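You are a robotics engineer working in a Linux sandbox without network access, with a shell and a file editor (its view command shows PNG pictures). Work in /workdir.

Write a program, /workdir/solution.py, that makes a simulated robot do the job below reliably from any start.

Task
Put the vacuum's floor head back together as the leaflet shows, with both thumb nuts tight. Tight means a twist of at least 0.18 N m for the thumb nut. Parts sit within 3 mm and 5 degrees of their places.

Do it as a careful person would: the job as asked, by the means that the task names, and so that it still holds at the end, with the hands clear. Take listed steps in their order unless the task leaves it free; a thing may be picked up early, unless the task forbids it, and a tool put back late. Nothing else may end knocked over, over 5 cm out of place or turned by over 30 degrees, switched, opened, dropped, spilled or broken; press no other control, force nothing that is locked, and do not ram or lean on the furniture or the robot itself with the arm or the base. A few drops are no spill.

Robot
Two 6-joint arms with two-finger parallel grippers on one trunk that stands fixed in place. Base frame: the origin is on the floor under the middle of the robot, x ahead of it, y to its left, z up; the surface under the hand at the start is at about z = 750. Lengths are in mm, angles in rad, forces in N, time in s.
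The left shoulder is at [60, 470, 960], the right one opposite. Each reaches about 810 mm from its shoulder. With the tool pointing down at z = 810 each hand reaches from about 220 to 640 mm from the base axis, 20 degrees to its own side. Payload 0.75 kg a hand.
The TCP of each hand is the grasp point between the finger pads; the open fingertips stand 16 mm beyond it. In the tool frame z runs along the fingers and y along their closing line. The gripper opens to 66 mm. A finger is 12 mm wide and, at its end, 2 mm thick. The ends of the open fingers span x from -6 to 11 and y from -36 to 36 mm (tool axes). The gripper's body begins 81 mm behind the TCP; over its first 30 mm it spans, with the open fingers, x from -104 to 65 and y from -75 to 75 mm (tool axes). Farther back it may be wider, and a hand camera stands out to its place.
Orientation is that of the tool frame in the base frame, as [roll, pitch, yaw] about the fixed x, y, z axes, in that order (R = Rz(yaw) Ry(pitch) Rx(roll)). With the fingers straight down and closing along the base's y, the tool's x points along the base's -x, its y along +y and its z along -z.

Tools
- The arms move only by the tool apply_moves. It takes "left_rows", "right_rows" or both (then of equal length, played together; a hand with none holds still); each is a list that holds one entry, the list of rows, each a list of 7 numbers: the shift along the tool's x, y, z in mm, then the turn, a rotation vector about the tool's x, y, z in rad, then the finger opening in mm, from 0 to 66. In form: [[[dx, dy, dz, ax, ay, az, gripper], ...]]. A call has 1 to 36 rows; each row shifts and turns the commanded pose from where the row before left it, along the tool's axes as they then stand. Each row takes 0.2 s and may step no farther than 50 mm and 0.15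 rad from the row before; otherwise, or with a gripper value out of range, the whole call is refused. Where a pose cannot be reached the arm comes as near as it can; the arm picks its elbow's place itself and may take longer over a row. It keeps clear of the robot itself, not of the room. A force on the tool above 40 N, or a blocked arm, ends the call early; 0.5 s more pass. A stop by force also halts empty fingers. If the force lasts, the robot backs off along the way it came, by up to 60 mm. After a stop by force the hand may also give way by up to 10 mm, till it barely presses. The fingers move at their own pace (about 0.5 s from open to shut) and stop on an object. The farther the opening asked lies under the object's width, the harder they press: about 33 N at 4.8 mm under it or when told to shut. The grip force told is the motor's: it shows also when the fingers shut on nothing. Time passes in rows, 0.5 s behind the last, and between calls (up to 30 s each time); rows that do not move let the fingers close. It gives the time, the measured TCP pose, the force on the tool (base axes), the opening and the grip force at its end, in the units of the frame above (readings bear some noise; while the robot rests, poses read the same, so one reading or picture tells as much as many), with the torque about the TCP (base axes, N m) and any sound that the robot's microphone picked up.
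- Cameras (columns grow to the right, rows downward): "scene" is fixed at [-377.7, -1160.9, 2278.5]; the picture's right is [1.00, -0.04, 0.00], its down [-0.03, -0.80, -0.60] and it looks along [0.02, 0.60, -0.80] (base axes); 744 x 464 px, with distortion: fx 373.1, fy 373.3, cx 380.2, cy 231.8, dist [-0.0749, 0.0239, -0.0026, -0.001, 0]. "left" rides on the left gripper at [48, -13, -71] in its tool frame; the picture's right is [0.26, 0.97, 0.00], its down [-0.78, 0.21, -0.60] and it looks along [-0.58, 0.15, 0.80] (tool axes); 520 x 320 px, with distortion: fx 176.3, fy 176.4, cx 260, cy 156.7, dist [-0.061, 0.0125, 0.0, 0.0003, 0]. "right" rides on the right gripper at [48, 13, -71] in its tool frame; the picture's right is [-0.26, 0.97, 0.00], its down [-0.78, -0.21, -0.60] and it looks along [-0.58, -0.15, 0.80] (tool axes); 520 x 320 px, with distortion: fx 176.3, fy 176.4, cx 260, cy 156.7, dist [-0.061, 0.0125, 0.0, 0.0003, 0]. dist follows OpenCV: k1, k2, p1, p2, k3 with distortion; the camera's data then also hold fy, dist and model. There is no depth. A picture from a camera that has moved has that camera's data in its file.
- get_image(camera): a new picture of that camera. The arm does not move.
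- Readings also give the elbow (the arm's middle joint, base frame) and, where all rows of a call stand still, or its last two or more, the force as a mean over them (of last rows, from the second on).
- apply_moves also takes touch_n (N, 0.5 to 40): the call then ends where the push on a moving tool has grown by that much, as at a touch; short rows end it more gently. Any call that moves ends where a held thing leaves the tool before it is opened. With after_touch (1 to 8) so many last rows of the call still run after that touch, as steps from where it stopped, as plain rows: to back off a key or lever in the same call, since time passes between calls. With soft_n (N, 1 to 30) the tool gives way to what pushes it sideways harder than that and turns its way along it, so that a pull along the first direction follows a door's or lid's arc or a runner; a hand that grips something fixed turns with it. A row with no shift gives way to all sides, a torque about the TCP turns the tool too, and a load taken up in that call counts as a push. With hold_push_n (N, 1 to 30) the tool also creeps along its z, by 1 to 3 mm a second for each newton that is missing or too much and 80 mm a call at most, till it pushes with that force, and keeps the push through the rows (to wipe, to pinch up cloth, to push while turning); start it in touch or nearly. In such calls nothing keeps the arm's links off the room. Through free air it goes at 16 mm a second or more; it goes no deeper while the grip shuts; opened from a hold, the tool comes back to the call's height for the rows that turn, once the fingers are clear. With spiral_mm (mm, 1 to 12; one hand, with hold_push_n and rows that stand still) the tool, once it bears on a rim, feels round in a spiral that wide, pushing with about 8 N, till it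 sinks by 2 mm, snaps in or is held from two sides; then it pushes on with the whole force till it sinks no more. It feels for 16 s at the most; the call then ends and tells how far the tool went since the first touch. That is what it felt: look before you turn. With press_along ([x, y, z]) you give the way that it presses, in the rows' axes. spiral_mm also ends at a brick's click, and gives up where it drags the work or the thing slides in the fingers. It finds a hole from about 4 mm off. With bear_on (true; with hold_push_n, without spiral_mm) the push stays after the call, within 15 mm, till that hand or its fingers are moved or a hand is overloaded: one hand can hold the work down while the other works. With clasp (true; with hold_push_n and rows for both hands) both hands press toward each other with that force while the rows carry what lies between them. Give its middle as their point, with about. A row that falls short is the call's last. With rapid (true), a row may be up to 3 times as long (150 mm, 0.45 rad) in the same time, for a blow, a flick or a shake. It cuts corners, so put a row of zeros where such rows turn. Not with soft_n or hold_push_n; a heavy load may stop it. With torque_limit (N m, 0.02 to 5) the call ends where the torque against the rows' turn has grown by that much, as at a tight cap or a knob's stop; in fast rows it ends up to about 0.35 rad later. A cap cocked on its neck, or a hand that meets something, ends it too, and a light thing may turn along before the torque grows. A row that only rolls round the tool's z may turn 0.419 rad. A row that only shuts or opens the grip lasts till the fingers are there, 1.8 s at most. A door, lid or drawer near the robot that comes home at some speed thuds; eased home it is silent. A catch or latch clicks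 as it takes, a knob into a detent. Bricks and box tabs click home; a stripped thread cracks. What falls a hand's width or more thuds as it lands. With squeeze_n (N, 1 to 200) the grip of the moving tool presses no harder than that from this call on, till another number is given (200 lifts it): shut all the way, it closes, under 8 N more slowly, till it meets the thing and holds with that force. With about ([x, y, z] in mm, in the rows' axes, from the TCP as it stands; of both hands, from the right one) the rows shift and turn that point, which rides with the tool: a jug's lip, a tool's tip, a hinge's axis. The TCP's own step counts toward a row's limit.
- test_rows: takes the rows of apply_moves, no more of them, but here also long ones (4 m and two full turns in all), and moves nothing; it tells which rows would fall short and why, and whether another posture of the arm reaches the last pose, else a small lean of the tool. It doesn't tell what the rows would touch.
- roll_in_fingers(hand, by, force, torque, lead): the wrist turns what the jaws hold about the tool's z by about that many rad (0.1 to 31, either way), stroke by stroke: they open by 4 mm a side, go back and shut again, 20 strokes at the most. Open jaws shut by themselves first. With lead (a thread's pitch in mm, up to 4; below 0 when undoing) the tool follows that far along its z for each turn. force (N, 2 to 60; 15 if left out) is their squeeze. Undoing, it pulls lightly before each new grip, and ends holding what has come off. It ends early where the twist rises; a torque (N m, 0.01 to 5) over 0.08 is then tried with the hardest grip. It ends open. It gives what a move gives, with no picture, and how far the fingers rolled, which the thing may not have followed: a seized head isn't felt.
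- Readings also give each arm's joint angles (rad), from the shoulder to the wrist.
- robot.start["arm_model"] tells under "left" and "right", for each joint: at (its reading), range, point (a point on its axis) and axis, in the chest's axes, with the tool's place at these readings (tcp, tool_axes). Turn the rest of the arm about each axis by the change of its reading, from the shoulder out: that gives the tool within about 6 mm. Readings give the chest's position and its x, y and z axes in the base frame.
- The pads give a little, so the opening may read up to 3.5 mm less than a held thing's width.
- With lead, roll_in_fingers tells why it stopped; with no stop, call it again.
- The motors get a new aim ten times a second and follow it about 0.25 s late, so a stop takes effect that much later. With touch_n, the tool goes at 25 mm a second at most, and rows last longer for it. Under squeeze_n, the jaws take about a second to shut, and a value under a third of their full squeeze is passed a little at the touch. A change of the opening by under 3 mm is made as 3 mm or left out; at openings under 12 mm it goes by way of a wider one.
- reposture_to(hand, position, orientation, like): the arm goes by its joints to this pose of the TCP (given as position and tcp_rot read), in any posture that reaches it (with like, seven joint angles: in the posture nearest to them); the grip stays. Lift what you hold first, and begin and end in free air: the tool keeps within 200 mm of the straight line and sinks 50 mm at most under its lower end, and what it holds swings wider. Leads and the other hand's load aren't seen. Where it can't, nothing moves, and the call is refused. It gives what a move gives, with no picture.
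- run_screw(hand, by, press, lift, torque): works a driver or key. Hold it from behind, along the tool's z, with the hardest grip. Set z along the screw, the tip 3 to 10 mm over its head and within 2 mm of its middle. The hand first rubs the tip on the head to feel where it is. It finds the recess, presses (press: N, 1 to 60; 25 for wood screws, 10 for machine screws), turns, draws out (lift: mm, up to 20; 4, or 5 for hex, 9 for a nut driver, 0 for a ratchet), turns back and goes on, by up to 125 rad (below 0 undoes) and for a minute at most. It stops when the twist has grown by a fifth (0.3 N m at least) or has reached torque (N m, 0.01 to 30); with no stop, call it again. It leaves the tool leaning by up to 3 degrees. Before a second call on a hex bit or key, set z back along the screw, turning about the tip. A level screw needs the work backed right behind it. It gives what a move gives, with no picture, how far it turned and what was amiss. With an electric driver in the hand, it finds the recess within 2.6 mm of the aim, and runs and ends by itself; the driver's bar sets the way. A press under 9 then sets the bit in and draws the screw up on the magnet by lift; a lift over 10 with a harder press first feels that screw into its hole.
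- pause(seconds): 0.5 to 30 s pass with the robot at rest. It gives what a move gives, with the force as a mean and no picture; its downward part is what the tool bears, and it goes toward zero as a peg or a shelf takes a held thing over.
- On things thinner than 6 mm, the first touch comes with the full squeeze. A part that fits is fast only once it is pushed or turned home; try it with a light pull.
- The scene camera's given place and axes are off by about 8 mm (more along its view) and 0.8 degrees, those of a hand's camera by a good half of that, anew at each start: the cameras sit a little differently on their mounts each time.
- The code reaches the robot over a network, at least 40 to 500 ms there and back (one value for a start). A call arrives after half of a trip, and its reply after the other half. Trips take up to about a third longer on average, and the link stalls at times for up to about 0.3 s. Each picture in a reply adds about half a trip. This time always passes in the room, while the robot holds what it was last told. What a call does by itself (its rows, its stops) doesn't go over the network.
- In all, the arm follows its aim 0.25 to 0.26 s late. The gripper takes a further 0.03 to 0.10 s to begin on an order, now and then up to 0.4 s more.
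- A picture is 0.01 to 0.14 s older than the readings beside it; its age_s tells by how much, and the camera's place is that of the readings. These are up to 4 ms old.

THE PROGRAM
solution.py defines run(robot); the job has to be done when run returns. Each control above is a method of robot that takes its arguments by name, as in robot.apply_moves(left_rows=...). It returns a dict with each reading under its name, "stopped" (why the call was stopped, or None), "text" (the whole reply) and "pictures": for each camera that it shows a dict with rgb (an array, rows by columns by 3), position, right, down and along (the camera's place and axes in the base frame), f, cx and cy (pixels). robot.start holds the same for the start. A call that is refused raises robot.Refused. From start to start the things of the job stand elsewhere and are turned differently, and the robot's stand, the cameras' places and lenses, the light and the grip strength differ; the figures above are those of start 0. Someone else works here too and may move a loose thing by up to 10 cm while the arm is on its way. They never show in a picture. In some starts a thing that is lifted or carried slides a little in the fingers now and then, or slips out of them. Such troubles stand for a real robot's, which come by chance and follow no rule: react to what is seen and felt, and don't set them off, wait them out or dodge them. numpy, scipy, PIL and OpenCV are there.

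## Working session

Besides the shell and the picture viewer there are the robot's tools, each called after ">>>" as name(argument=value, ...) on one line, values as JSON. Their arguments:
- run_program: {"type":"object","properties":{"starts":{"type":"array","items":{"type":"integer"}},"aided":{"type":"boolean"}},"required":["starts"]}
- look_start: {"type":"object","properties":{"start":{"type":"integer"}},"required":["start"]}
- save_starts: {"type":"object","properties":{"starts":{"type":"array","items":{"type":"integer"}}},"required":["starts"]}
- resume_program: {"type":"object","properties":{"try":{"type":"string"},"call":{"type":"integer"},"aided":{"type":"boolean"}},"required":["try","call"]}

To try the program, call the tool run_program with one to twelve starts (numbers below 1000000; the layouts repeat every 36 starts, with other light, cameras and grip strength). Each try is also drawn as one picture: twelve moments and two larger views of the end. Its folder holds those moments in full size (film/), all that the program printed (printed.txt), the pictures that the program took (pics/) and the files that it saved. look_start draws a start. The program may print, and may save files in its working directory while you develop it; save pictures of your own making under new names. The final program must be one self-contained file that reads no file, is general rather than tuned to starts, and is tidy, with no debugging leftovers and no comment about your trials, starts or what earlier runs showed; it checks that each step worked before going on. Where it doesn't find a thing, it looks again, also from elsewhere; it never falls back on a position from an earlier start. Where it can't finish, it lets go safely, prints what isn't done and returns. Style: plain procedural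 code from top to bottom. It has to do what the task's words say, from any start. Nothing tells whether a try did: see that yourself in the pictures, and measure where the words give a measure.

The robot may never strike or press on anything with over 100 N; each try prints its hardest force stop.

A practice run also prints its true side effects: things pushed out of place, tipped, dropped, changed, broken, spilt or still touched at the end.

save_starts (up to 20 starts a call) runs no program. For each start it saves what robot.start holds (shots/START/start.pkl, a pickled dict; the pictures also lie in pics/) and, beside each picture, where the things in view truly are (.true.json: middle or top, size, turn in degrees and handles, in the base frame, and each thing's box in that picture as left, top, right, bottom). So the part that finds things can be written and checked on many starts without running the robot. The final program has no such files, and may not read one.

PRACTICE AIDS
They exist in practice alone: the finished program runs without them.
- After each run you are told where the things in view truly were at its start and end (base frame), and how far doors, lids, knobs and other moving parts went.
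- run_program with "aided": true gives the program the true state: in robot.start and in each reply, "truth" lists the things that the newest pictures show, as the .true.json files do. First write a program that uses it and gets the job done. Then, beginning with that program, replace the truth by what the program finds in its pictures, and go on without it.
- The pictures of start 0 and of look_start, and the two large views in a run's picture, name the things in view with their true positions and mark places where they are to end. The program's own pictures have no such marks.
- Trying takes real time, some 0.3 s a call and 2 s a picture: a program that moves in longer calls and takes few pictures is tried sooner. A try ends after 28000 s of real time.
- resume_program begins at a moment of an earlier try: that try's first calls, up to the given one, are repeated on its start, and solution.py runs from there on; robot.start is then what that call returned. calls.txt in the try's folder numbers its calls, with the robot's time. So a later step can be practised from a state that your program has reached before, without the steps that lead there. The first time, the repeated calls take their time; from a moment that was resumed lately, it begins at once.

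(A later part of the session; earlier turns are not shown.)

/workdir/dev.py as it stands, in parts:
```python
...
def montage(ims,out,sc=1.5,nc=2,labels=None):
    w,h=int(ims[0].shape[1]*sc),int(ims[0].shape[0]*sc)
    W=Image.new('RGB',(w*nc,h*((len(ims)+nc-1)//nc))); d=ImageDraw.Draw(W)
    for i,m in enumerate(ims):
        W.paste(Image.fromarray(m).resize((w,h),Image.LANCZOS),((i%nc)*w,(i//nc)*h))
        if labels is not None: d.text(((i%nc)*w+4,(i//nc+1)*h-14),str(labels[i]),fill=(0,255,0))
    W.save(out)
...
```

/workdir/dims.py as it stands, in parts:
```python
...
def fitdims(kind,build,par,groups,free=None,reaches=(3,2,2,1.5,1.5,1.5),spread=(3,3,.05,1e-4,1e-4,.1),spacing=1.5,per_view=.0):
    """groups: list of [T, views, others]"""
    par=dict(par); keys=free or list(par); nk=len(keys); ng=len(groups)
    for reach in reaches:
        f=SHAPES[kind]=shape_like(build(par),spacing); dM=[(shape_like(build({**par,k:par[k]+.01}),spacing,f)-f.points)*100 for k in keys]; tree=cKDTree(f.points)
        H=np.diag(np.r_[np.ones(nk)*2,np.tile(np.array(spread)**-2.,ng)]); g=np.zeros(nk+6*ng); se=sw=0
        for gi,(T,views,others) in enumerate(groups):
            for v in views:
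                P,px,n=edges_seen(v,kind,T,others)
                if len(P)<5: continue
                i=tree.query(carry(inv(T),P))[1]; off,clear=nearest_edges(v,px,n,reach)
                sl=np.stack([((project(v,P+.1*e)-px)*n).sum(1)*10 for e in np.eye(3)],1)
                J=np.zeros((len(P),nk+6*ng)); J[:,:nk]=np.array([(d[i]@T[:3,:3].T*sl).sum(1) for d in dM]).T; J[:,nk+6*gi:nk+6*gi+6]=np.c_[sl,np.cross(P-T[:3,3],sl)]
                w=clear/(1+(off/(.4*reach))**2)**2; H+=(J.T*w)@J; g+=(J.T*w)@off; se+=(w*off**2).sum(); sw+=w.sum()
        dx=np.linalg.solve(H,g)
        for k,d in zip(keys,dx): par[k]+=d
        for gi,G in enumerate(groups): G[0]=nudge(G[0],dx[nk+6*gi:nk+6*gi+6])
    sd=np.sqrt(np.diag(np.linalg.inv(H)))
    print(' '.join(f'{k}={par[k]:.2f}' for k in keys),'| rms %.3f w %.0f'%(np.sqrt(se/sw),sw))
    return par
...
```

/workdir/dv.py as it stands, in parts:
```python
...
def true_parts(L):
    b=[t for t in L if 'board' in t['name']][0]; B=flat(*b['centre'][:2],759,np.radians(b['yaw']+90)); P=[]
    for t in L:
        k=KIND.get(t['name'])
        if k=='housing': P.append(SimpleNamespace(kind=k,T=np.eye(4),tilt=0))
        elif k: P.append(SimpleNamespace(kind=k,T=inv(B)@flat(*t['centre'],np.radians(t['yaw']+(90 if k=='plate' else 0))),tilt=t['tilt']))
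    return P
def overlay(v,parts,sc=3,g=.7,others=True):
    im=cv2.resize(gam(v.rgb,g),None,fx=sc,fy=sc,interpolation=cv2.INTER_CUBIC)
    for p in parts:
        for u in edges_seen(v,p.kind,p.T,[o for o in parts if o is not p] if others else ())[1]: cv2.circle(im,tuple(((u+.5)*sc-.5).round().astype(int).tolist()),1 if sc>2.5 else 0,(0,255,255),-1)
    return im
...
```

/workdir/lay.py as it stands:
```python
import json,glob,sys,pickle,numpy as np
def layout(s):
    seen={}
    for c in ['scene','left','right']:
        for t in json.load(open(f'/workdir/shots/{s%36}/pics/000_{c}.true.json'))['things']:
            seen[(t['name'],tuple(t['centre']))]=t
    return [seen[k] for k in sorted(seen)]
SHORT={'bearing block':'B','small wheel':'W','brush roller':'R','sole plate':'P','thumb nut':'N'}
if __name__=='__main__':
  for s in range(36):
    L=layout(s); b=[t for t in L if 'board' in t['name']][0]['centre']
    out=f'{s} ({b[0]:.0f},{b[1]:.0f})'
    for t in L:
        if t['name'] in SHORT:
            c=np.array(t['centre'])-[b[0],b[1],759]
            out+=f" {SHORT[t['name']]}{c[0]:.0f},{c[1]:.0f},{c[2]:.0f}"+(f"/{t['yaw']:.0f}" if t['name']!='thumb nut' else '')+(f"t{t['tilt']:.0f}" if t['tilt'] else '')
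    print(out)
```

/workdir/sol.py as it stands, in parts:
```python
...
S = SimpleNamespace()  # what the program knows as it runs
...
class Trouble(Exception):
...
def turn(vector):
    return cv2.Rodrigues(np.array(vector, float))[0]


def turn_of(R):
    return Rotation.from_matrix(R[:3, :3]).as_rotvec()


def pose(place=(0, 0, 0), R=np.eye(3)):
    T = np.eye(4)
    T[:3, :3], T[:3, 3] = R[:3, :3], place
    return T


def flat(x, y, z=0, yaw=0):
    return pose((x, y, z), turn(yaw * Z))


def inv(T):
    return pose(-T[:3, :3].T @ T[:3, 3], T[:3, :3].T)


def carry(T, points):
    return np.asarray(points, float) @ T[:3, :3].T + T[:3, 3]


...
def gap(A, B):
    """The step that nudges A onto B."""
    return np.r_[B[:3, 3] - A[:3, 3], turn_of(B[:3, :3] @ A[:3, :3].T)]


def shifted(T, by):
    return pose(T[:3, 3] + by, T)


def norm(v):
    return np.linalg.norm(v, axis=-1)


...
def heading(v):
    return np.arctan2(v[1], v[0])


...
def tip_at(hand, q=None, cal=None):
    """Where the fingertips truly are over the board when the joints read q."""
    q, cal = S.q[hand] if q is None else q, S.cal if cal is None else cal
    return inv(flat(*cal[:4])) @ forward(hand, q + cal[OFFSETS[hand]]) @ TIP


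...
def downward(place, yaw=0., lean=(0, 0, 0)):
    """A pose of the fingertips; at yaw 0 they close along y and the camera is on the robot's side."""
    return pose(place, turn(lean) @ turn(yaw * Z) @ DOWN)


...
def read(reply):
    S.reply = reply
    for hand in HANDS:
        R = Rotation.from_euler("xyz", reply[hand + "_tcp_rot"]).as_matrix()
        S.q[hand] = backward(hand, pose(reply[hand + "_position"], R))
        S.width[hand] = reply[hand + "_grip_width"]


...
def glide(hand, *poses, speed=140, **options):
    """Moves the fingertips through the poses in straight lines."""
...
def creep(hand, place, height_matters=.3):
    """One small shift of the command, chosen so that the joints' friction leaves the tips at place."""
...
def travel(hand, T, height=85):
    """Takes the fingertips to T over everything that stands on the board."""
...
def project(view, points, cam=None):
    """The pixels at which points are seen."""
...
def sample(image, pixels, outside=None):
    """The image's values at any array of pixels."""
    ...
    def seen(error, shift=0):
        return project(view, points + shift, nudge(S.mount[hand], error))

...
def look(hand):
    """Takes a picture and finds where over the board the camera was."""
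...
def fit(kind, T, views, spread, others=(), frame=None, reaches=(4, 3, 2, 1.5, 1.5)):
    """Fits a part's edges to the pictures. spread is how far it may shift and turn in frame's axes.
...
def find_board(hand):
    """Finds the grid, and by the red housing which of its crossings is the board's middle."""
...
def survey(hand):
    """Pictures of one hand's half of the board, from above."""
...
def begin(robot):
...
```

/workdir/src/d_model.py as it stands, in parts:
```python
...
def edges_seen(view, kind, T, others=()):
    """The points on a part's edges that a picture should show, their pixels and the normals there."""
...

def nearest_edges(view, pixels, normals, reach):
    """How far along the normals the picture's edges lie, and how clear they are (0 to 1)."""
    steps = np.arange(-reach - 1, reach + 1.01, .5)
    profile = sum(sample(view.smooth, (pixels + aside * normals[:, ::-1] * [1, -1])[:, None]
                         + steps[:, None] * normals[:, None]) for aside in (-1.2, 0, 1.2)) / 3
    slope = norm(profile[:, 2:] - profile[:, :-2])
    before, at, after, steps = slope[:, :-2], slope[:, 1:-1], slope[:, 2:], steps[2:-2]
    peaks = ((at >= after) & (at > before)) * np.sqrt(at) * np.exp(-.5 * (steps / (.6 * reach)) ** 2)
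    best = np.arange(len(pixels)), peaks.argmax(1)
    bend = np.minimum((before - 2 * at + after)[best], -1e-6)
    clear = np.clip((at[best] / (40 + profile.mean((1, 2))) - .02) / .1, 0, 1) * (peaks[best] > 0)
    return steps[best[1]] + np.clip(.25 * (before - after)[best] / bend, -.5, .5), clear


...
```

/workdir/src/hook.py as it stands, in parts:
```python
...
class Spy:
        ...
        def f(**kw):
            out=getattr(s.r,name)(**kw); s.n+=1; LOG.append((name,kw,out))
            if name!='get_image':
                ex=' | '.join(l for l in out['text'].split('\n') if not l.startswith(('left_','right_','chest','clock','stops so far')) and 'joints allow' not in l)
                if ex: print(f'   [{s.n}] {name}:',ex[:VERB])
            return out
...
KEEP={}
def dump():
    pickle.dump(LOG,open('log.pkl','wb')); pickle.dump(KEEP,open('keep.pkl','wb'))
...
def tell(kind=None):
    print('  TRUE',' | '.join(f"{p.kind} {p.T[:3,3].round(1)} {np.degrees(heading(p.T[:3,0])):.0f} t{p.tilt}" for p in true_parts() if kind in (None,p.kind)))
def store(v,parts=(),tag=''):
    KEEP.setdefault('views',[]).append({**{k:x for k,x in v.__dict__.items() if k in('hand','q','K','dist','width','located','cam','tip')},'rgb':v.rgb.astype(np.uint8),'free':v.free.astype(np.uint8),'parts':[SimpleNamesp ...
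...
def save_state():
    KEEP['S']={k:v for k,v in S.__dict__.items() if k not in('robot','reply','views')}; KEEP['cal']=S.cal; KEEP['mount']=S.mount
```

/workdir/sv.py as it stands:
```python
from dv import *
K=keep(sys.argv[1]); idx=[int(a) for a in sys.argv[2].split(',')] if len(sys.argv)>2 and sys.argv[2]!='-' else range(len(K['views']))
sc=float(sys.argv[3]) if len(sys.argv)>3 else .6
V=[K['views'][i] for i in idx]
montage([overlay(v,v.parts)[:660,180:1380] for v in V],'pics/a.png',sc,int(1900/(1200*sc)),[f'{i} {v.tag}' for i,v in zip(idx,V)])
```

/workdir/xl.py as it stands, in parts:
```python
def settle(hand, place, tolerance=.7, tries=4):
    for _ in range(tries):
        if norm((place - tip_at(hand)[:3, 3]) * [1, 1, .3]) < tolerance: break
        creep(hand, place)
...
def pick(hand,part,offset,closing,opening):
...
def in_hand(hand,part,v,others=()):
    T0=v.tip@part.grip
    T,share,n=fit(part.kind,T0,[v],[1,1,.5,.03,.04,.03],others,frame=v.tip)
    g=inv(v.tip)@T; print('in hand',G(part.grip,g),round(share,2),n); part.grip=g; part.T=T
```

>>> run_program(starts=[0,25], aided=true)

```text
start 0: the program ran to its end; ended at 416 s after 259 calls; force stops 0; side effects: vac bearing0 is still touched; picture: runs/018_start0/film.png
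truly, at the start (base frame, mm): bearing block middle [371.0, 345.0, 777.0], turned 52.0 degrees; small wheel middle [303.0, -333.0, 779.0], turned -46.0 degrees; bearing block middle [304.0, 74.0, 777.0], turned 138.0 degrees; small wheel middle [625.0, -118.0, 779.0], turned 130.0 degrees; brush roller middle [575.0, 250.0, 775.0], turned -178.0 degrees; sole plate middle [530.0, -295.0, 774.0], turned -90.0 degrees; thumb nut middle [343.0, -408.0, 765.0], turned -4.0 degrees; thumb nut middle [422.0, -162.0, 765.0], turned 165.0 degrees; floor head housing middle [484.0, 0.0, 781.0], turned -90.0 degrees; vacuum repair board middle [485.0, 0.0, 764.0], turned -90.0 degrees
truly, at the end (base frame, mm): bearing block middle [413.0, 122.0, 820.0], turned 89.0 degrees; small wheel middle [303.0, -333.0, 779.0], turned -46.0 degrees; bearing block middle [304.0, 74.0, 777.0], turned 138.0 degrees; small wheel middle [625.0, -118.0, 779.0], turned 130.0 degrees; brush roller middle [575.0, 250.0, 775.0], turned -178.0 degrees; sole plate middle [530.0, -295.0, 774.0], turned -90.0 degrees; thumb nut middle [343.0, -408.0, 765.0], turned -4.0 degrees; thumb nut middle [422.0, -162.0, 765.0], turned 165.0 degrees; floor head housing middle [480.0, 0.0, 781.0], turned -90.0 degrees; vacuum repair board middle [485.0, 0.0, 764.0], turned -90.0 degrees; dice tower kit board middle [576.0, 0.0, 466.0], turned -90.0 degrees; floor head leaflet middle [798.0, -95.0, 883.0], turned -86.0 degrees
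pre True [-0.2  0.3 -0.1] [-2.  2. -5.] 0.79 168
at [ 0.1 -0.4  0.1] [ 3.  3. -8.]
width 10.8 grip [-0.86 -0.23 -7.46]
in hand [0.  0.2 0.2] [ 0.  1. -4.] 0.68 79
0 2 hover [-0.88  0.42  2.17] [13.22  5.98 -2.87] down [ 0.27 -0.88 -1.98] [11.52  6.58 -4.01] lag 1.9 H [-0.08  0.1 ]
1 0 hover [-0.48  0.11  1.77] [ 5.48  8.2  13.29] down [ 1.1  -1.27 -1.77] [-5.72 -0.95 11.52] lag 2.3 H [ 0.16 -0.09]
2 2 hover [0.34 0.37 2.5 ] [ 0.74  8.71 12.29] down [ 1.74 -1.77 -1.27] [-11.98  -3.79  12.84] lag 2.8 H [ 0.27 -0.23]
3 2 hover [1.06 0.6  2.53] [-10.63   1.8   -1.96] down [ 1.56  0.5  -2.55] [-18.91  -6.41  -5.  ] lag 1.7 H [-0.67  0.22]
4 2 hover [-0.59  0.27  2.22] [-0.6  -3.05 -2.1 ] down [ 0.17  0.87 -2.97] [-10.89 -11.34  -3.91] lag 1.3 H [-0.92  0.57]
5 1 hover [ 0.52 -0.07  3.29] [ 4.07 -4.74 -3.03] down [ 3.19 -1.9  -2.13] [-11.3  -19.09  -5.47] lag 2.3 H [-2.1   1.07]
6 1 hover [ 0.25 -0.36  4.43] [-1.14 -5.34  2.28] down [ 4.04 -3.75 -5.72] [-13.41 -23.29  -1.2 ] lag 4.6 H [-2.42  0.92]
7 2 hover [0.49 0.76 2.69] [ -4.3  -10.44  -4.1 ] down [ 0.58 -0.81 -7.3 ] [-21.68 -30.28  -4.79] lag 3.6 H [-3.68  1.16]
8 1 hover [0.37 0.27 3.01] [11.22  2.07 10.11] down [ 4.14 -3.26 -5.5 ] [-10.77 -19.92   6.66] lag 5.2 H [-3.76  1.13]
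9 0 hover [ 0.44 -0.55  3.09] [  2.29 -10.   -13.14] down [ 0.68 -0.48 -7.41] [-21.15 -27.85 -16.66] lag 3.3 H [-3.63  1.2 ]
10 1 hover [-0.36 -0.14  2.49] [ -5.57  -1.18 -12.75] down [  0.96  -0.58 -10.87] [ -4.25   2.93 -15.14] lag -0.5 H [-3.68  1.16]
11 2 hover [ 0.32 -0.76  2.87] [-1.38 -7.31  2.25] down [ 4.43 -1.55 -5.48] [-20.71 -24.76   0.66] lag 5.2 H [-3.7   1.02]
12 0 hover [ 0.26 -0.29  2.07] [-11.08 -15.19   5.83] down [ 1.04 -1.41 -8.76] [-16.54 -25.72   9.51] lag 5.1 H [-3.7   1.13]
13 2 hover [ 0.52 -0.41  2.38] [-6.15 -6.57  2.06] down [ 1.68 -1.02 -8.73] [-19.7  -22.29  -3.81] lag 5.3 H [-3.68  0.76]
14 2 hover [0.46 0.56 1.96] [-3.83  2.02 -4.97] down [ 2.82 -1.5  -2.58] [-28.29  32.17 -17.59] lag 10.1 H [-3.5 -0. ]
15 1 hover [-0.05 -0.33  2.69] [ 1.46 -2.53 13.34] down [ 1.32 -2.95 -2.55] [-29.35   3.52   1.32] lag 10.7 H [-3.28 -0.16]
16 1 hover [-0.16  0.16  2.57] [10.21  3.51 -2.83] down [ 3.83 -2.77 -2.74] [-20.11  -7.06 -13.39] lag 10.8 H [-3.5  -0.18]
17 1 hover [ 0.85 -0.23  2.98] [  3.47 -10.16   9.39] down [ 1.28 -3.66 -2.72] [-24.01 -33.9    9.04] lag 11.3 H [-2.78  0.49]
  TRUE block [-72. 122.  61.] 89 t13 | block [-181.   74.   18.] 138 t0

start 25: the program ran to its end; ended at 362 s after 269 calls; force stops 0; side effects: vac bearing1 is still touched; picture: runs/018_start25/film.png
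truly, at the start (base frame, mm): bearing block middle [343.0, 226.0, 777.0], turned 28.0 degrees; small wheel middle [334.0, -17.0, 779.0], turned 13.0 degrees; bearing block middle [348.0, 371.0, 777.0], turned -19.0 degrees; small wheel middle [310.0, -279.0, 779.0], turned 92.0 degrees; brush roller middle [514.0, 328.0, 775.0], turned 60.0 degrees; sole plate middle [530.0, -295.0, 774.0], turned -90.0 degrees; thumb nut middle [334.0, -438.0, 765.0], turned 39.0 degrees; thumb nut middle [623.0, -117.0, 765.0], turned -112.0 degrees; floor head housing middle [484.0, 0.0, 781.0], turned -90.0 degrees; vacuum repair board middle [485.0, 0.0, 764.0], turned -90.0 degrees
truly, at the end (base frame, mm): bearing block middle [343.0, 226.0, 777.0], turned 28.0 degrees; small wheel middle [334.0, -17.0, 779.0], turned 13.0 degrees; bearing block middle [414.0, 124.0, 821.0], turned 90.0 degrees; small wheel middle [310.0, -279.0, 779.0], turned 92.0 degrees; brush roller middle [514.0, 328.0, 775.0], turned 60.0 degrees; sole plate middle [530.0, -295.0, 774.0], turned -90.0 degrees; thumb nut middle [334.0, -438.0, 765.0], turned 39.0 degrees; thumb nut middle [623.0, -117.0, 765.0], turned -112.0 degrees; floor head housing middle [479.0, 1.0, 781.0], turned -90.0 degrees; vacuum repair board middle [485.0, 0.0, 764.0], turned -90.0 degrees; floor head leaflet middle [794.0, -69.0, 883.0], turned -90.0 degrees; dice tower kit board middle [576.0, 0.0, 466.0], turned -90.0 degrees
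pre True [-0.3  0.2  0. ] [1. 3. 3.] 0.75 170
at [ 0.4 -0.4 -0.4] [ -4. -12.  -5.]
width 11.0 grip [-0.44 -0.06 -6.6 ]
in hand [-0.3  0.2  0.3] [ 7. 10.  7.] 0.89 82
0 1 hover [ 0.5  -0.06  3.1 ] [ 0.52  0.65 14.73] down [ 0.38 -1.37 -1.81] [ -7.46 -10.91  13.69] lag 2.6 H [ 0.   -0.03]
1 2 hover [ 0.12 -0.77  3.17] [5.37 6.56 4.22] down [ 2.24 -2.84 -0.36] [-8.57 -1.47 -2.64] lag 3.5 H [-0.12  0.09]
2 0 hover [ 0.41 -0.31  1.91] [11.19 10.55 -2.79] down [ 2.85 -2.51 -0.73] [ -2.51 -12.69  -2.  ] lag 3.6 H [-0.72  1.02]
3 2 hover [-0.18 -0.14  1.77] [ 5.26  6.31 -3.39] down [-0.09  1.15 -1.91] [ -2.82  23.69 -16.4 ] lag 1.6 H [-1.11  0.88]
4 2 hover [-0.49 -0.23  2.7 ] [-12.05  -4.46   0.69] down [ 2.27 -2.72 -0.47] [-29.39  -4.33  -1.89] lag 3.8 H [-1.17  1.19]
5 2 hover [-0.08 -0.03  3.64] [-0.21  1.94  8.91] down [ 0.92 -1.61 -0.52] [-0.42  0.12  6.09] lag 3.3 H [-0.92  0.98]
6 1 hover [ 0.09 -0.53  2.96] [ 1.38  1.96 -4.22] down [ 4.43 -1.53 -6.65] [ -3.28 -45.54   3.87] lag 4.3 H [-0.73  0.82]
7 2 hover [0.5  0.79 0.33] [ 3.95 -6.25 -6.53] down [ 1.3  -0.66 -9.55] [ -2.97 -16.55  -4.18] lag 1.0 H [-2.56  1.29]
8 2 hover [-0.1  -0.28  3.29] [5.36 2.42 2.16] down [ 3.05 -1.09 -6.27] [  6.08 -34.96  -4.12] lag 4.5 H [-2.87 -0.22]
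9 2 hover [ 1.5  -0.63  2.28] [5.5  1.32 6.18] down [ 1.23 -0.67 -8.39] [ -6.22 -20.63   4.48] lag 2.2 H [-3.85  1.19]
10 0 hover [-0.02 -0.07  2.41] [-10.13  -2.1    8.57] down [ 4.35 -2.47 -4.11] [-32.63 -32.42   7.27] lag 6.9 H [-3.96  1.05]
11 1 hover [0.1  0.37 1.72] [ 1.3  -0.1   5.08] down [ 2.39 -1.15 -5.51] [-10.29 -18.14   4.79] lag 4.8 H [-3.9   1.13]
12 1 hover [ 0.36 -0.27  3.21] [6.64 9.79 4.12] down [ 4.81 -3.02 -8.  ] [  3.99 -30.57  21.31] lag 5.9 H [-3.92  1.03]
13 2 hover [ 0.02 -0.01  2.18] [ 6.84  9.5  -2.16] down [ 1.11 -1.24 -9.4 ] [10.08  3.88 -0.51] lag 3.7 H [-3.9   1.02]
14 2 hover [0.76 0.57 2.83] [-2.69  8.43 13.55] down [ 2.36 -1.45 -8.6 ] [ -2.51 -27.56  22.05] lag 5.3 H [-3.55  0.61]
15 2 hover [0.16 0.21 2.87] [ 0.59 14.22  5.2 ] down [  4.12  -1.83 -11.02] [ -7.21 -75.95  20.63] lag 3.8 H [-3.99  1.04]
16 2 hover [ 0.33 -0.08  3.3 ] [ -2.94 -14.56  -1.71] down [  4.95  -2.29 -11.22] [ -4.42 -82.14   0.35] lag 3.5 H [-4.03  0.97]
17 1 hover [ 0.69 -0.32  2.28] [ 0.99 -8.43  3.88] down [ 4.24 -1.94 -9.09] [ -1.53 -40.16  16.13] lag 4.8 H [-4.1  1.2]
  TRUE block [-142.  226.   18.] 28 t0 | block [-71. 124.  62.] 90 t13
```

```bash
cd /workdir && cat > x4.py <<'E'
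def run(robot):
    begin(Spy(robot))
    try:
        P=true_parts(); H=SimpleNamespace(kind='housing',T=np.eye(4)); h='left'
        find_board(h); survey(h)
        b=sorted([p for p in P if p.kind=='block'],key=lambda p:-p.T[1,3])[0]
        pick(h,b,(0,0,-7),X,30); v=look(h); in_hand(h,b,v); store(v,[b],'lifted')
        seat=flat(-62,116.4,22,np.pi/2)
        seat=min([seat@flat(0,0,0,a) for a in (0,np.pi)],key=lambda s:norm(gap(s@inv(b.grip),downward((0,0,0)))[3:]))
        rng=np.random.default_rng(1); R=KEEP['R']=[]
        def measure():
            v=look(h); T,_,_=fit('block',v.tip@b.grip,[v],[1,1,.3,.03,.04,.03],[H],frame=v.tip); b.T=T; b.grip=inv(v.tip)@T
            H.T,share,n=fit('housing',H.T,[v],[2,2,.01,1e-4,1e-4,.02],[b]); return v
        corner=np.array([-38.,109.9,40]); VV=np.array([23.5,-6,-18])
        for k in range(12):
            tx,ty=[(.25,.14),(.17,.1),(.1,.06)][k%3]
            def goal(d,t=1):
                Rt=turn([tx*t,ty*t,0]); return H.T@pose(corner+np.array(d)*[1,-1,1]-Rt@VV,Rt@seat[:3,:3])@inv(b.grip)
            def vertex(t=1): 
                T=inv(H.T)@tip_at(h)@b.grip; return ((carry(T,seat[:3,:3].T@VV)-corner)*[1,-1,1]).round(1),(1000*turn_of(T[:3,:3]@seat[:3,:3].T@turn([tx*t,ty*t,0]).T)).round()
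            travel(h,goal((-1.8,-2.5,10))); measure()
            T=goal((-1.8,-2.5,3))
            if norm(gap(tip_at(h),T)[3:])>.03: glide(h,shifted(T,3*Z),speed=25)
            settle(h,T[:3,3],.7,3); e=vertex()
            creep(h,goal((-1,-1.5,-2.5))[:3,3]); e1=vertex()
            glide(h,goal((2,2.5,-4.5)),goal((2,2,-9),.5),goal((1.5,1.5,-14),0),speed=20,free=False); e2=vertex(0)
            v=measure(); f=vertex(0); store(v,[b,H],f'tap {k}')
            print(k,'hover',*e,'dip',e1[0],'up',e2[0],*f,'H',H.T[:2,3].round(1))
            if f[0][2]<-7:
                glide(h,goal((-.5,-.5,-37),0),speed=40,free=False); print('    seat',*vertex(0))
            S.aim[h]=S.q[h].copy()
            glide(h,goal((-.5,-.5,12),0),speed=40)
        tell('block')
    except Exception: traceback.print_exc(file=__import__('sys').stdout)
    save_state(); dump()
VERB=400
E
./mk xl.py x4.py
```

```text
(no output)
```

>>> run_program(starts=[0,25], aided=true)

```text
start 0: the program ran to its end; ended at 259 s after 132 calls; force stops 0; side effects: vac bearing0 is still touched; picture: runs/019_start0/film.png
truly, at the start (base frame, mm): bearing block middle [371.0, 345.0, 777.0], turned 52.0 degrees; small wheel middle [303.0, -333.0, 779.0], turned -46.0 degrees; bearing block middle [304.0, 74.0, 777.0], turned 138.0 degrees; small wheel middle [625.0, -118.0, 779.0], turned 130.0 degrees; brush roller middle [575.0, 250.0, 775.0], turned -178.0 degrees; sole plate middle [530.0, -295.0, 774.0], turned -90.0 degrees; thumb nut middle [343.0, -408.0, 765.0], turned -4.0 degrees; thumb nut middle [422.0, -162.0, 765.0], turned 165.0 degrees; floor head housing middle [484.0, 0.0, 781.0], turned -90.0 degrees; vacuum repair board middle [485.0, 0.0, 764.0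], turned -90.0 degrees
truly, at the end (base frame, mm): bearing block middle [426.0, 125.0, 817.0], turned 91.0 degrees; small wheel middle [303.0, -333.0, 779.0], turned -46.0 degrees; bearing block middle [304.0, 74.0, 777.0], turned 138.0 degrees; small wheel middle [625.0, -118.0, 779.0], turned 130.0 degrees; brush roller middle [575.0, 250.0, 775.0], turned -178.0 degrees; sole plate middle [530.0, -295.0, 774.0], turned -90.0 degrees; thumb nut middle [343.0, -408.0, 765.0], turned -4.0 degrees; thumb nut middle [422.0, -162.0, 765.0], turned 165.0 degrees; floor head housing middle [483.0, -1.0, 781.0], turned -90.0 degrees; vacuum repair board middle [485.0, 0.0, 764.0], turned -90.0 degrees; dice tower kit board middle [576.0, 0.0, 466.0], turned -90.0 degrees; floor head leaflet middle [798.0, -95.0, 883.0], turned -86.0 degrees; teaspoon middle [850.0, 250.0, 757.0], turned 100.0 degrees
pre True [-0.2  0.3 -0. ] [-2.  1. -4.] 0.76 170
at [-0.4  0.5  0.3] [ 3. -1. -3.]
width 10.8 grip [ 0.37  0.22 -7.59]
in hand [-0.2 -0.2  0.3] [ 4.  4. -2.] 0.64 81
0 hover [-1.9 -2.9  3. ] [ 23.  -4. -13.] dip [-2.1 -2.3 -1.2] up [  0.3   0.9 -16.1] [ -0.    0.4 -16.3] [-9.  4. -5.] H [ 0.8 -0.6]
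    seat [ -0.8  -0.  -35.8] [-4. -5. -2.]
1 hover [-1.2 -2.3  3.4] [-5. -7. -7.] dip [-0.  -1.1 -0.4] up [6.9 6.2 0.2] [ 6.2  5.4 -0.4] [-20. -17.   5.] H [1.  0.2]
2 hover [-1.6 -2.4  3.4] [10.  6.  2.] dip [ 0.1 -0.7 -0.6] up [ 4.7  5.1 -0.2] [ 3.9  6.4 -0.5] [-15. -15.  -1.] H [1.7 2.7]
3 hover [ 0.2 -1.2  6.2] [ 7. -8.  9.] dip [ 0.7  0.  -0.8] up [ 4.5  5.3 -0.7] [ 4.2  5.7 -0.5] [-15. -14.   4.] H [2.1 4.1]
4 hover [-3.1 -3.6  2.5] [10.  2.  2.] dip [0.7 0.6 0. ] up [ 4.5  6.2 -0.3] [ 4.2  6.3 -0.5] [-12. -13.  -0.] H [2.1 3.9]
5 hover [-2.9 -2.6  2.2] [-1.  1.  0.] dip [-0.5 -1.8 -0.8] up [ 5.4  4.2 -0.5] [ 4.9  3.8 -0.7] [ -9. -13.   4.] H [2.2 4.1]
6 hover [-2.  -2.7  2.9] [10.  3. -2.] dip [-0.3 -0.1 -1. ] up [ 4.1  5.4 -0.4] [ 3.9  5.5 -0.5] [-18. -11.   8.] H [1.8 4.7]
7 hover [-3.8 -3.2  2.3] [ 3.  1. -8.] dip [-0.3 -0.1 -0.6] up [ 5.3  5.6 -0.1] [ 5.2  5.6 -0.4] [-14. -13.   0.] H [1.7 5.4]
8 hover [-3.6 -3.4  1.5] [ 8. 11.  3.] dip [0.  0.1 1.2] up [4.4 3.9 2.1] [4.9 3.5 2.9] [ -9. -41.  -7.] H [1.7 5.3]
9 hover [-1.8 -2.   3.6] [ 20.  12. -11.] dip [-1.4 -1.9  0.8] up [6.6 7.1 2. ] [6.4 7.5 2.6] [-27. -41.   3.] H [2.6 4.8]
10 hover [-1.2 -3.1  3.1] [ 16. -14.   3.] dip [-0.7 -2.5  1.7] up [7.8 7.4 2.8] [7.3 8.1 3.3] [-30. -27.  -3.] H [3.1 4.9]
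11 hover [-2.1 -3.   2.6] [17. 14.  9.] dip [-1.2 -2.5  2.2] up [7.5 7.2 3. ] [7.3 7.2 3.1] [-27. -26.   8.] H [3.7 6.2]
  TRUE block [-59. 125.  58.] 91 t1 | block [-181.   74.   18.] 138 t0

start 25: the program ran to its end; ended at 189 s after 109 calls; force stops 0; side effects: vac bearing1 is still touched; picture: runs/019_start25/film.png
truly, at the start (base frame, mm): bearing block middle [343.0, 226.0, 777.0], turned 28.0 degrees; small wheel middle [334.0, -17.0, 779.0], turned 13.0 degrees; bearing block middle [348.0, 371.0, 777.0], turned -19.0 degrees; small wheel middle [310.0, -279.0, 779.0], turned 92.0 degrees; brush roller middle [514.0, 328.0, 775.0], turned 60.0 degrees; sole plate middle [530.0, -295.0, 774.0], turned -90.0 degrees; thumb nut middle [334.0, -438.0, 765.0], turned 39.0 degrees; thumb nut middle [623.0, -117.0, 765.0], turned -112.0 degrees; floor head housing middle [484.0, 0.0, 781.0], turned -90.0 degrees; vacuum repair board middle [485.0, 0.0, 764.0], turned -90.0 degrees
truly, at the end (base frame, mm): bearing block middle [343.0, 226.0, 777.0], turned 28.0 degrees; small wheel middle [334.0, -17.0, 779.0], turned 13.0 degrees; bearing block middle [424.0, 120.0, 822.0], turned 90.0 degrees; small wheel middle [310.0, -279.0, 779.0], turned 92.0 degrees; brush roller middle [514.0, 328.0, 775.0], turned 60.0 degrees; sole plate middle [530.0, -295.0, 774.0], turned -90.0 degrees; thumb nut middle [334.0, -438.0, 765.0], turned 39.0 degrees; thumb nut middle [623.0, -117.0, 765.0], turned -112.0 degrees; floor head housing middle [482.0, -1.0, 781.0], turned -90.0 degrees; vacuum repair board middle [485.0, 0.0, 764.0], turned -90.0 degrees; floor head leaflet middle [794.0, -69.0, 883.0], turned -90.0 degrees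; dice tower kit board middle [576.0, 0.0, 466.0], turned -90.0 degrees
pre True [-0.3  0.1 -0.1] [ 1.  4. -3.] 0.77 170
at [-0.4 -0.7 -0.2] [ -1.  -3. -14.]
width 11.0 grip [-0.87 -0.62 -7.12]
in hand [-0.3  0.7  0.2] [5. 8. 3.] 0.89 84
0 hover [-1.8 -2.2  1.8] [ 23.  16. -18.] dip [-0.9 -0.3 -2.9] up [ 1.7  2.4 -1.9] [-0.1  0.8 -2.3] [-8. 40. 28.] H [ 0.5 -0.9]
1 hover [-1.6 -2.1  3. ] [10. 11.  1.] dip [1.3 0.9 1.2] up [ 2.4  3.8 -2.6] [ 2.5  4.7 -1.5] [-22. -46. -13.] H [ 0.9 -0.7]
2 hover [-1.7 -2.3  1.8] [1. 8. 0.] dip [-1.5 -2.2 -2. ] up [  1.5   0.4 -17.6] [  0.8  -0.2 -17.2] [ 10.  -8. -10.] H [ 1.2 -0.8]
    seat [  0.7  -0.4 -36.5] [-2. -6. -3.]
3 hover [-1.5 -2.5  2.2] [-5. 11. 14.] dip [-2.  -1.4 -1.4] up [ 4.6  5.8 -1. ] [ 4.5  5.8 -0.3] [-21. -31.  25.] H [1.  0.6]
4 hover [-2.4 -2.3  3.6] [ 11.  -2. -12.] dip [-0.5 -0.3 -1.4] up [ 4.2  6.6 -1.1] [ 4.2  6.8 -0.1] [-17. -41.  -0.] H [1.2 0.5]
5 hover [-2.2 -2.8  2.9] [ 7.  1. -1.] dip [ 0.1 -0.6 -0.8] up [ 4.9  6.3 -0.4] [ 5.   6.3 -0. ] [-24. -33.  11.] H [1.2 0.6]
6 hover [-2.5 -2.9  3.6] [13. -9. -6.] dip [ 0.3 -0.  -1.1] up [ 2.9  5.  -1.4] [ 3.   5.1 -0.4] [-20. -41.   1.] H [1.4 0.1]
7 hover [-2.6 -3.3  3.3] [10. -3.  3.] dip [ 0.4 -1.1 -1.1] up [ 3.3  3.4 -2.3] [ 3.7  3.2 -0. ] [-15. -82.   6.] H [1.6 1.3]
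8 hover [-2.  -2.7  3.2] [15. -1. -6.] dip [-0.1 -0.5 -0.9] up [ 2.3  3.8 -2.6] [ 2.8  3.8 -0. ] [-12. -86.   4.] H [2.1 1.5]
Traceback (most recent call last):
  File "solution.py", line 806, in run
    travel(h,goal((-1.8,-2.5,10))); measure()
    ~~~~~~^^^^^^^^^^^^^^^^^^^^^^^^
  File "solution.py", line 266, in travel
    if not glide(hand, *stops, T):
           ~~~~~^^^^^^^^^^^^^^^^^
  File "solution.py", line 214, in glide
    raise Trouble(f"the {hand} arm cannot reach far enough")
<run_path>.Trouble: the left arm cannot reach far enough
```

```bash
cd /workdir && python sv.py 019_start0 1,2,3,5,7,11 .75
```

```text
(no output)
```

View /workdir/pics/a.png

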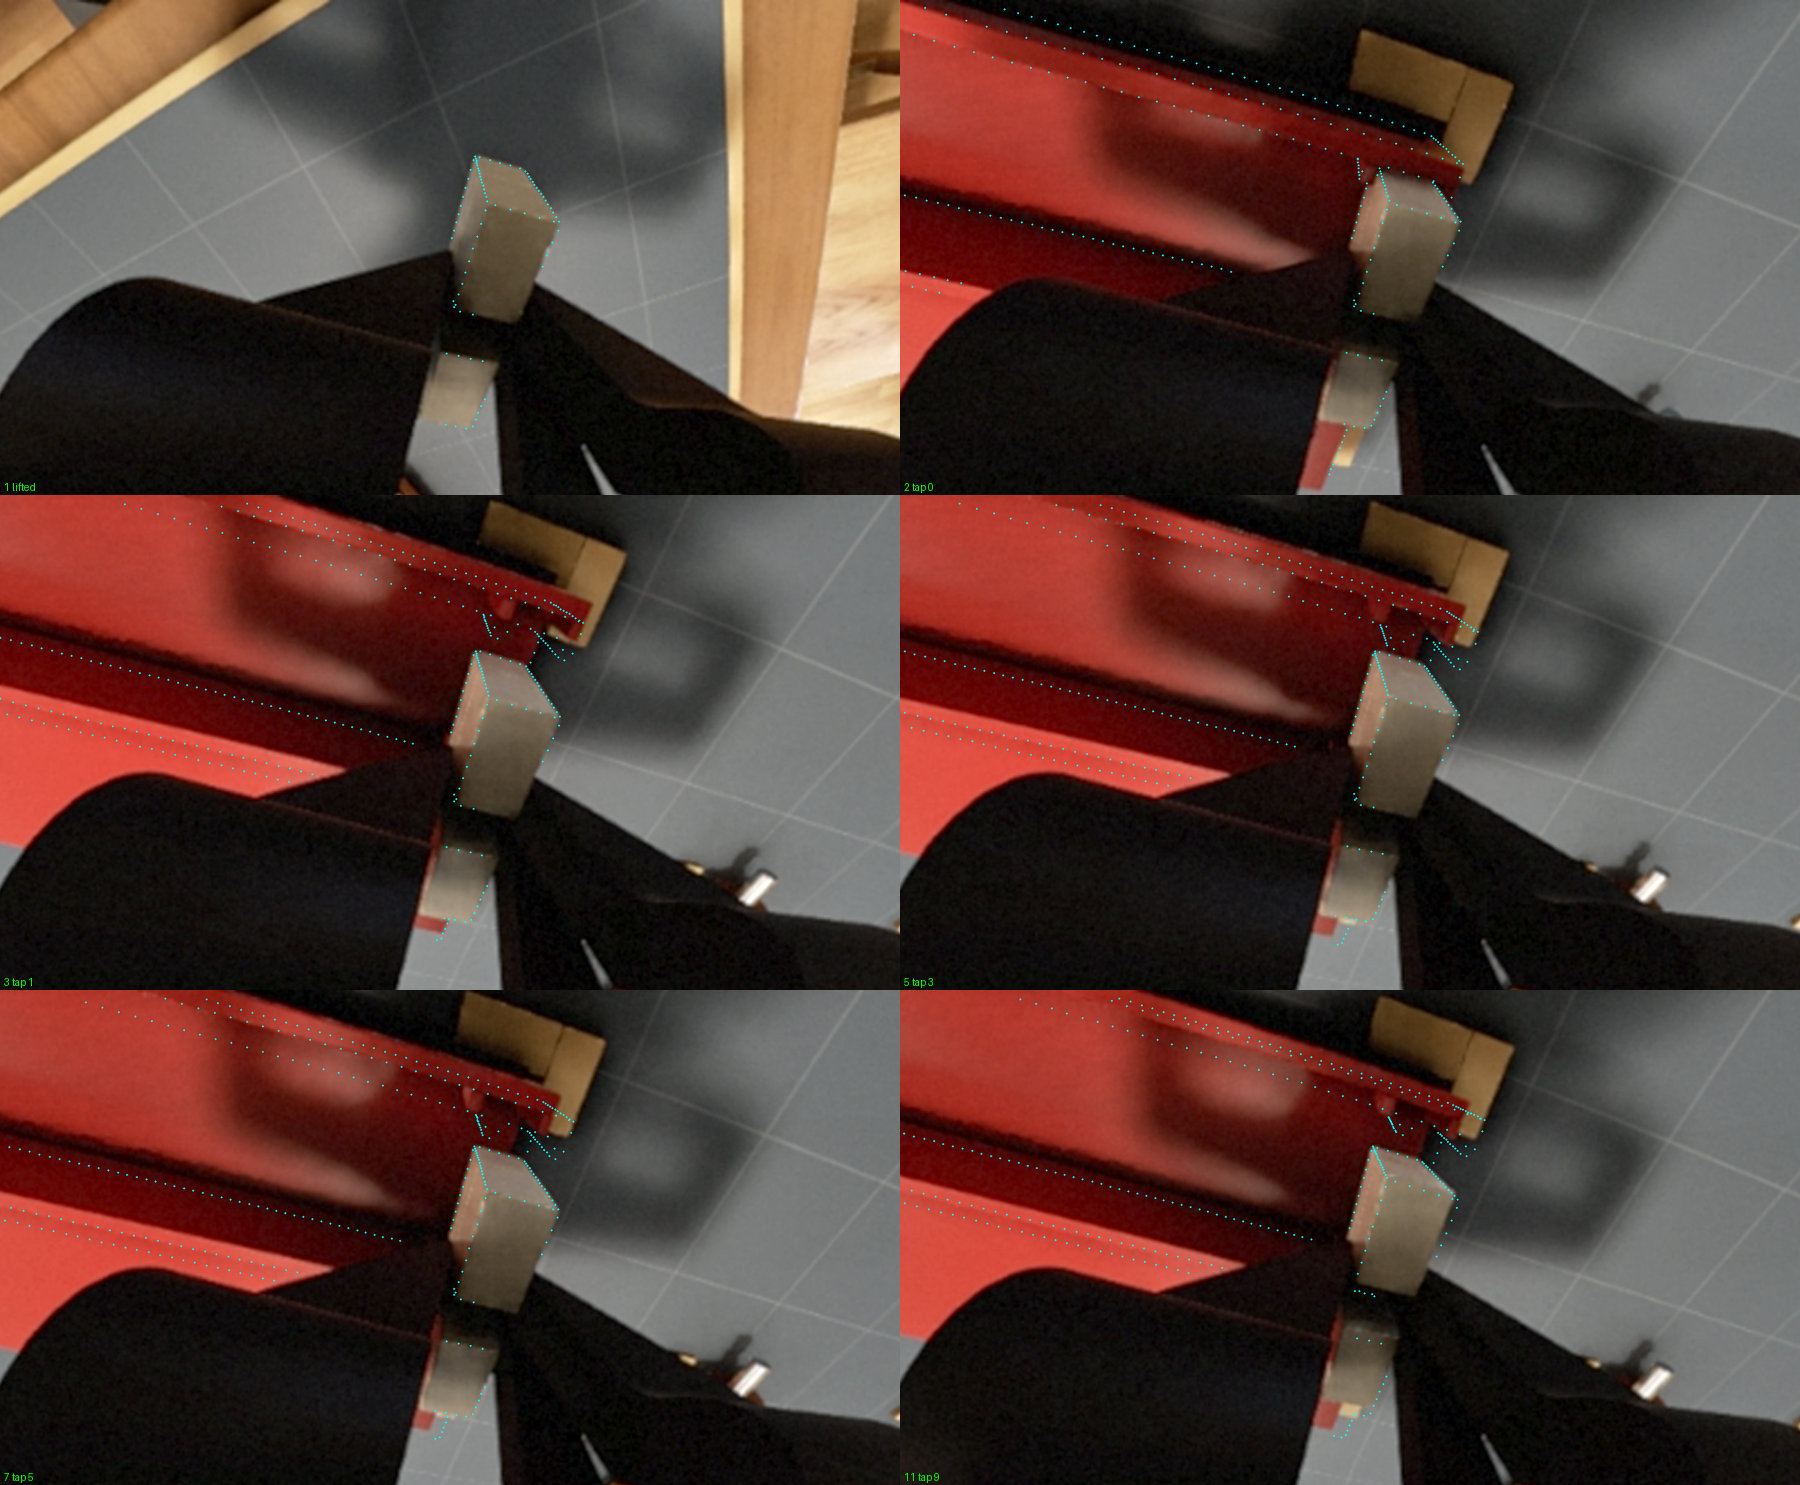

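```bash
cd /workdir && python - <<'E'
s=open('/workdir/src/d_model.py').read()
a=s.index('def nearest_edges(')
s=s[:a]+'''def edges_across(view, pixels, normals, reach):
    """Looks along the normals in half pixels: the steps, and at each where its edge lies and how clear it is."""
    steps = np.arange(-reach - 1, reach + 1.01, .5)
    profile = sum(sample(view.smooth, (pixels + aside * normals[:, ::-1] * [1, -1])[:, None]
                         + steps[:, None] * normals[:, None]) for aside in (-1.2, 0, 1.2)) / 3
    slope = norm(profile[:, 2:] - profile[:, :-2])
    before, at, after = slope[:, :-2], slope[:, 1:-1], slope[:, 2:]
    offsets = steps[2:-2] + np.clip(.25 * (before - after) / np.minimum(before - 2 * at + after, -1e-6), -.5, .5)
    contrast = at / (40 + profile[:, 2:-2].mean(2))
    return offsets, np.sqrt(np.clip((contrast - .02) / .2, 0, 1)) * ((at >= after) & (at > before))


def pixel_slopes(view, points, normals, frame):
    """How far the pixels move along their normals as the points shift and turn with frame."""
    pixels = project(view, points)
    slopes = np.stack([((project(view, points + .1 * axis) - pixels) * normals).sum(1) / .1
                       for axis in frame[:3, :3].T], 1)
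    return np.c_[slopes, np.cross(carry(inv(frame), points), slopes)]


def search(kind, T, views, spread, others, frame, reach=22):
    """The shift and turn in frame's axes, of about the size spread, that lays most edges on the pictures'."""
    clear, J = [], []
    for view in views:
        points, pixels, normals = edges_seen(view, kind, T, others)
        if len(points):
            clear.append(edges_across(view, pixels, normals, reach)[1])
            J.append(pixel_slopes(view, points, normals, frame))
    if not J:
        return np.zeros(6)
    every = sum(map(len, J)) // 400 + 1
    clear, J = np.vstack(clear)[::every].astype(np.float32), np.vstack(J)[::every]
    dice = np.random.default_rng(0)
    errors = np.r_[np.zeros((1, 6)), dice.normal(size=(3000, 6)) * spread]
    for blur, keep in ((1.4, 60), (1.1, 20), (.8, 5), (.6, 1)):
        support = np.minimum(cv2.GaussianBlur(clear, (13, 1), 2 * blur) * blur * 5, 1)
        columns = np.clip(np.round(2 * (errors @ J.T + reach)).astype(int), 0, 4 * reach)
        scores = support[np.arange(len(J)), columns].mean(1) - .006 * norm(errors / spread) ** 2
        best = errors[np.argsort(-scores)[:keep]]
        stride = np.minimum(np.array(spread) / 3, .7 * blur / (np.sqrt((J ** 2).mean(0)) + 1e-9))
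        errors = np.r_[best, np.repeat(best, 900 // keep, 0) + dice.normal(size=(900, 6)) * stride]
    return best[0]


def fit(kind, T, views, spread, others=(), frame=None):
    """Fits a part's edges to the pictures. spread is how far it may shift and turn in frame's axes.

    Gives the pose, the share of its edges that the pictures bear out, and how many points were seen."""
    frame, spread = pose(T[:3, 3]) if frame is None else frame, np.maximum(spread, 1e-5)
    held, error = inv(frame) @ T, search(kind, T, views, spread, others, frame)
    for reach in (3, 2, 1.5, 1.5, 1.5):
        moved = frame @ pose(error[:3], turn(error[3:]))
        H, g, borne, count = np.diag(spread ** -2), -error / spread ** 2, 0, 0
        for view in views:
            points, pixels, normals = edges_seen(view, kind, moved @ held, others)
            if len(points) < 5:
                continue
            offsets, clear = edges_across(view, pixels, normals, reach)
            nearest = np.arange(len(points)), (clear * np.exp(-.5 * (offsets / (.6 * reach)) ** 2)).argmax(1)
            off, clear = offsets[nearest], clear[nearest]
            J = pixel_slopes(view, points, normals, pose(moved[:3, 3], frame))
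            JW = J.T * clear / (1 + (off / (.4 * reach)) ** 2) ** 2 / (.25 * reach ** 2)
            H, g = H + JW @ J, g + JW @ off
            borne, count = borne + (clear * np.exp(-off ** 2)).sum(), count + len(points)
        error = error + np.linalg.solve(H, g)
    return frame @ pose(error[:3], turn(error[3:])) @ held, borne / max(count, 1), count


'''
open('/workdir/src/d_model.py','w').write(s)
s=open('/workdir/dims.py').read()
s=s.replace("off,clear=nearest_edges(v,px,n,reach)","o,c=edges_across(v,px,n,reach); j=np.arange(len(P)),(c*np.exp(-.5*(o/(.6*reach))**2)).argmax(1); off,clear=o[j],c[j]")
open('/workdir/dims.py','w').write(s)
E
cat > t8.py <<'E'
from dv import *
for run in ('019_start0','019_start25','018_start25'):
    K=keep(run); g0=inv(K['views'][1].tip)@K['views'][1].parts[0].T
    for v in K['views'][2:]:
        b,H=v.parts; t=time.time()
        b.T,s1,n1=fit('block',v.tip@g0,[v],[2,.5,2,.02,.08,.02],[H],frame=v.tip)
        H.T,s2,n2=fit('housing',flat(-1.5,0),[v],[2.5,1.5,0,0,0,.01],[b]); g=gap(g0,inv(v.tip)@b.T)
        print(v.tag,v.located,g[:3],(g[3:]*1000).round(),round(s1,2),n1,'H',H.T[:2,3],round(1000*heading(H.T[:3,0])),round(s2,2),n2,'%.2fs'%(time.time()-t))
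    if run=='019_start0': montage([overlay(v,v.parts)[:660,180:1380] for v in [K['views'][i] for i in (3,5,11,13)]],'pics/a.png',.75,2)
E
python t8.py
```

```text
tap 0 True [-0.19  0.13  0.74] [ 4. -1.  8.] 0.66 64 H [ 0.86 -0.81] -1 0.52 208 0.06s
tap 1 True [-0.15  0.11  0.95] [7. 4. 7.] 0.75 82 H [-2.71  0.48] 7 0.72 274 0.07s
tap 2 True [-0.13  0.04  0.91] [6. 0. 9.] 0.74 81 H [-1.92 -0.56] 3 0.66 273 0.06s
tap 3 True [-0.09  0.08  0.72] [ 6. -6.  1.] 0.72 82 H [-1.72 -0.65] 4 0.64 270 0.06s
tap 4 True [-0.08 -0.03  0.67] [ 2. -6.  3.] 0.72 81 H [-1.71 -0.69] 4 0.66 272 0.06s
tap 5 True [-0.08  0.01  0.8 ] [ 2. -8. -1.] 0.69 82 H [-1.56 -0.76] 3 0.67 264 0.06s
tap 6 True [-0.11  0.13  0.88] [ 4. -7. -6.] 0.71 82 H [-2.16  0.92] 4 0.69 271 0.06s
tap 7 True [-0.1  0.1  0.8] [ 4. -9. -4.] 0.72 82 H [-2.15  0.94] 4 0.67 270 0.06s
tap 8 True [ 0.09 -0.08  3.75] [ -1. -70.   1.] 0.67 83 H [-0.76 -0.73] -2 0.62 276 0.06s
tap 9 True [ 0.12 -0.03  3.63] [ -0. -74.  -4.] 0.66 82 H [-0.66 -0.91] 0 0.74 279 0.06s
tap 10 True [ 0.09 -0.02  3.7 ] [  4. -81.   1.] 0.69 83 H [-0.06 -0.84] -2 0.75 279 0.06s
tap 11 True [ 0.1  -0.02  3.63] [ -1. -83.  -8.] 0.67 84 H [-0.12 -1.01] -4 0.72 274 0.06s
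tap 0 True [ 0.29 -0.04 -0.72] [ -9.  39. -12.] 0.8 83 H [ 0.54 -0.91] -2 0.6 364 0.08s
tap 1 True [ 0.24 -0.01 -1.14] [  2. -46. -16.] 0.76 89 H [ 0.9 -0.7] -2 0.57 374 0.08s
tap 2 True [ 0.22 -0.02 -1.29] [ -3. -24.   1.] 0.81 68 H [ 1.28 -1.18] 2 0.6 284 0.07s
tap 3 True [ 0.33 -0.05 -1.32] [  1. -36. -10.] 0.79 83 H [-2.75  0.96] 2 0.61 361 0.07s
tap 4 True [ 0.38 -0.06 -1.39] [  2. -63. -14.] 0.77 84 H [-2.61  0.99] 2 0.63 370 0.08s
tap 5 True [ 0.42 -0.22 -1.32] [  2. -65.  -4.] 0.76 83 H [-2.53  0.82] 1 0.62 370 0.07s
tap 6 True [ 0.58 -0.12 -1.51] [   4. -101.  -12.] 0.77 86 H [-2.28  0.41] 0 0.62 379 0.08s
tap 7 True [ 0.91 -0.1  -1.88] [   5. -176.  -10.] 0.75 95 H [-1.71 -0.49] -1 0.62 356 0.07s
tap 8 True [-4.19 -0.33  0.31] [ -2.  99. -16.] 0.39 82 H [-1.84 -0.7 ] -1 0.77 280 0.06s
tap 0 True [-0.   -0.05 -0.3 ] [ 3. -5. -2.] 0.79 80 H [-0.01 -0.07] 0 0.58 364 0.07s
tap 1 True [ 0.19 -0.08 -0.71] [ 8.  2. -2.] 0.81 82 H [-0.13  0.11] 3 0.6 371 0.07s
tap 2 True [ 0.01 -0.05 -0.48] [14. -2. -2.] 0.8 82 H [-0.72  1.  ] 0 0.6 368 0.07s
tap 3 True [-0.12 -0.01 -0.55] [14. 20.  0.] 0.79 78 H [-1.12  0.83] 1 0.6 356 0.07s
tap 4 True [-0.13  0.   -0.69] [18. 43. -2.] 0.78 83 H [-1.18  1.16] 0 0.58 375 0.07s
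tap 5 True [ 0.28 -0.03 -1.09] [15. 47. -4.] 0.79 83 H [-0.92  0.95] 1 0.55 355 0.07s
tap 6 True [-0.08 -0.03 -0.84] [ 6.  6. -4.] 0.82 83 H [-0.73  0.83] 0 0.54 447 0.07s
tap 7 True [-0.11  0.02 -0.88] [11. -9. -5.] 0.84 71 H [-2.56  1.29] 1 0.53 431 0.07s
tap 8 True [ 0.18 -0.04 -1.12] [  9. -37.  -2.] 0.78 82 H [-2.86 -0.32] 1 0.55 439 0.07s
tap 9 True [-0.05  0.01 -0.92] [ 11. -49.  -3.] 0.82 75 H [-3.86  1.15] 1 0.54 434 0.07s
tap 10 True [ 0.17  0.03 -1.07] [ 23. -54.  -8.] 0.81 86 H [-3.97  1.07] 0 0.56 472 0.07s
tap 11 True [ 0.02  0.07 -0.96] [ 23. -66.  -8.] 0.78 87 H [-3.9   1.11] 1 0.57 442 0.07s
tap 12 True [ 0.05  0.01 -1.05] [ 14. -91.  -6.] 0.81 82 H [-3.9   1.03] 0 0.57 514 0.08s
tap 13 True [ 0.14 -0.01 -1.2 ] [   7. -102.   -5.] 0.81 72 H [-3.88  1.01] -1 0.55 534 0.08s
tap 14 True [ 0.14  0.02 -1.15] [   8. -135.   -8.] 0.81 84 H [-3.53  0.61] -2 0.57 543 0.08s
tap 15 True [ 0.42  0.01 -1.38] [   4. -212.   -6.] 0.85 84 H [-3.97  1.04] -1 0.58 555 0.08s
tap 16 True [ 1.79 -0.56 -2.31] [ -0. -42.  -8.] 0.42 75 H [-4.03  0.89] -1 0.58 570 0.09s
tap 17 True [ 2.11 -0.53 -2.06] [  3. -19. -21.] 0.36 81 H [-4.1   1.12] -1 0.77 478 0.07s
```

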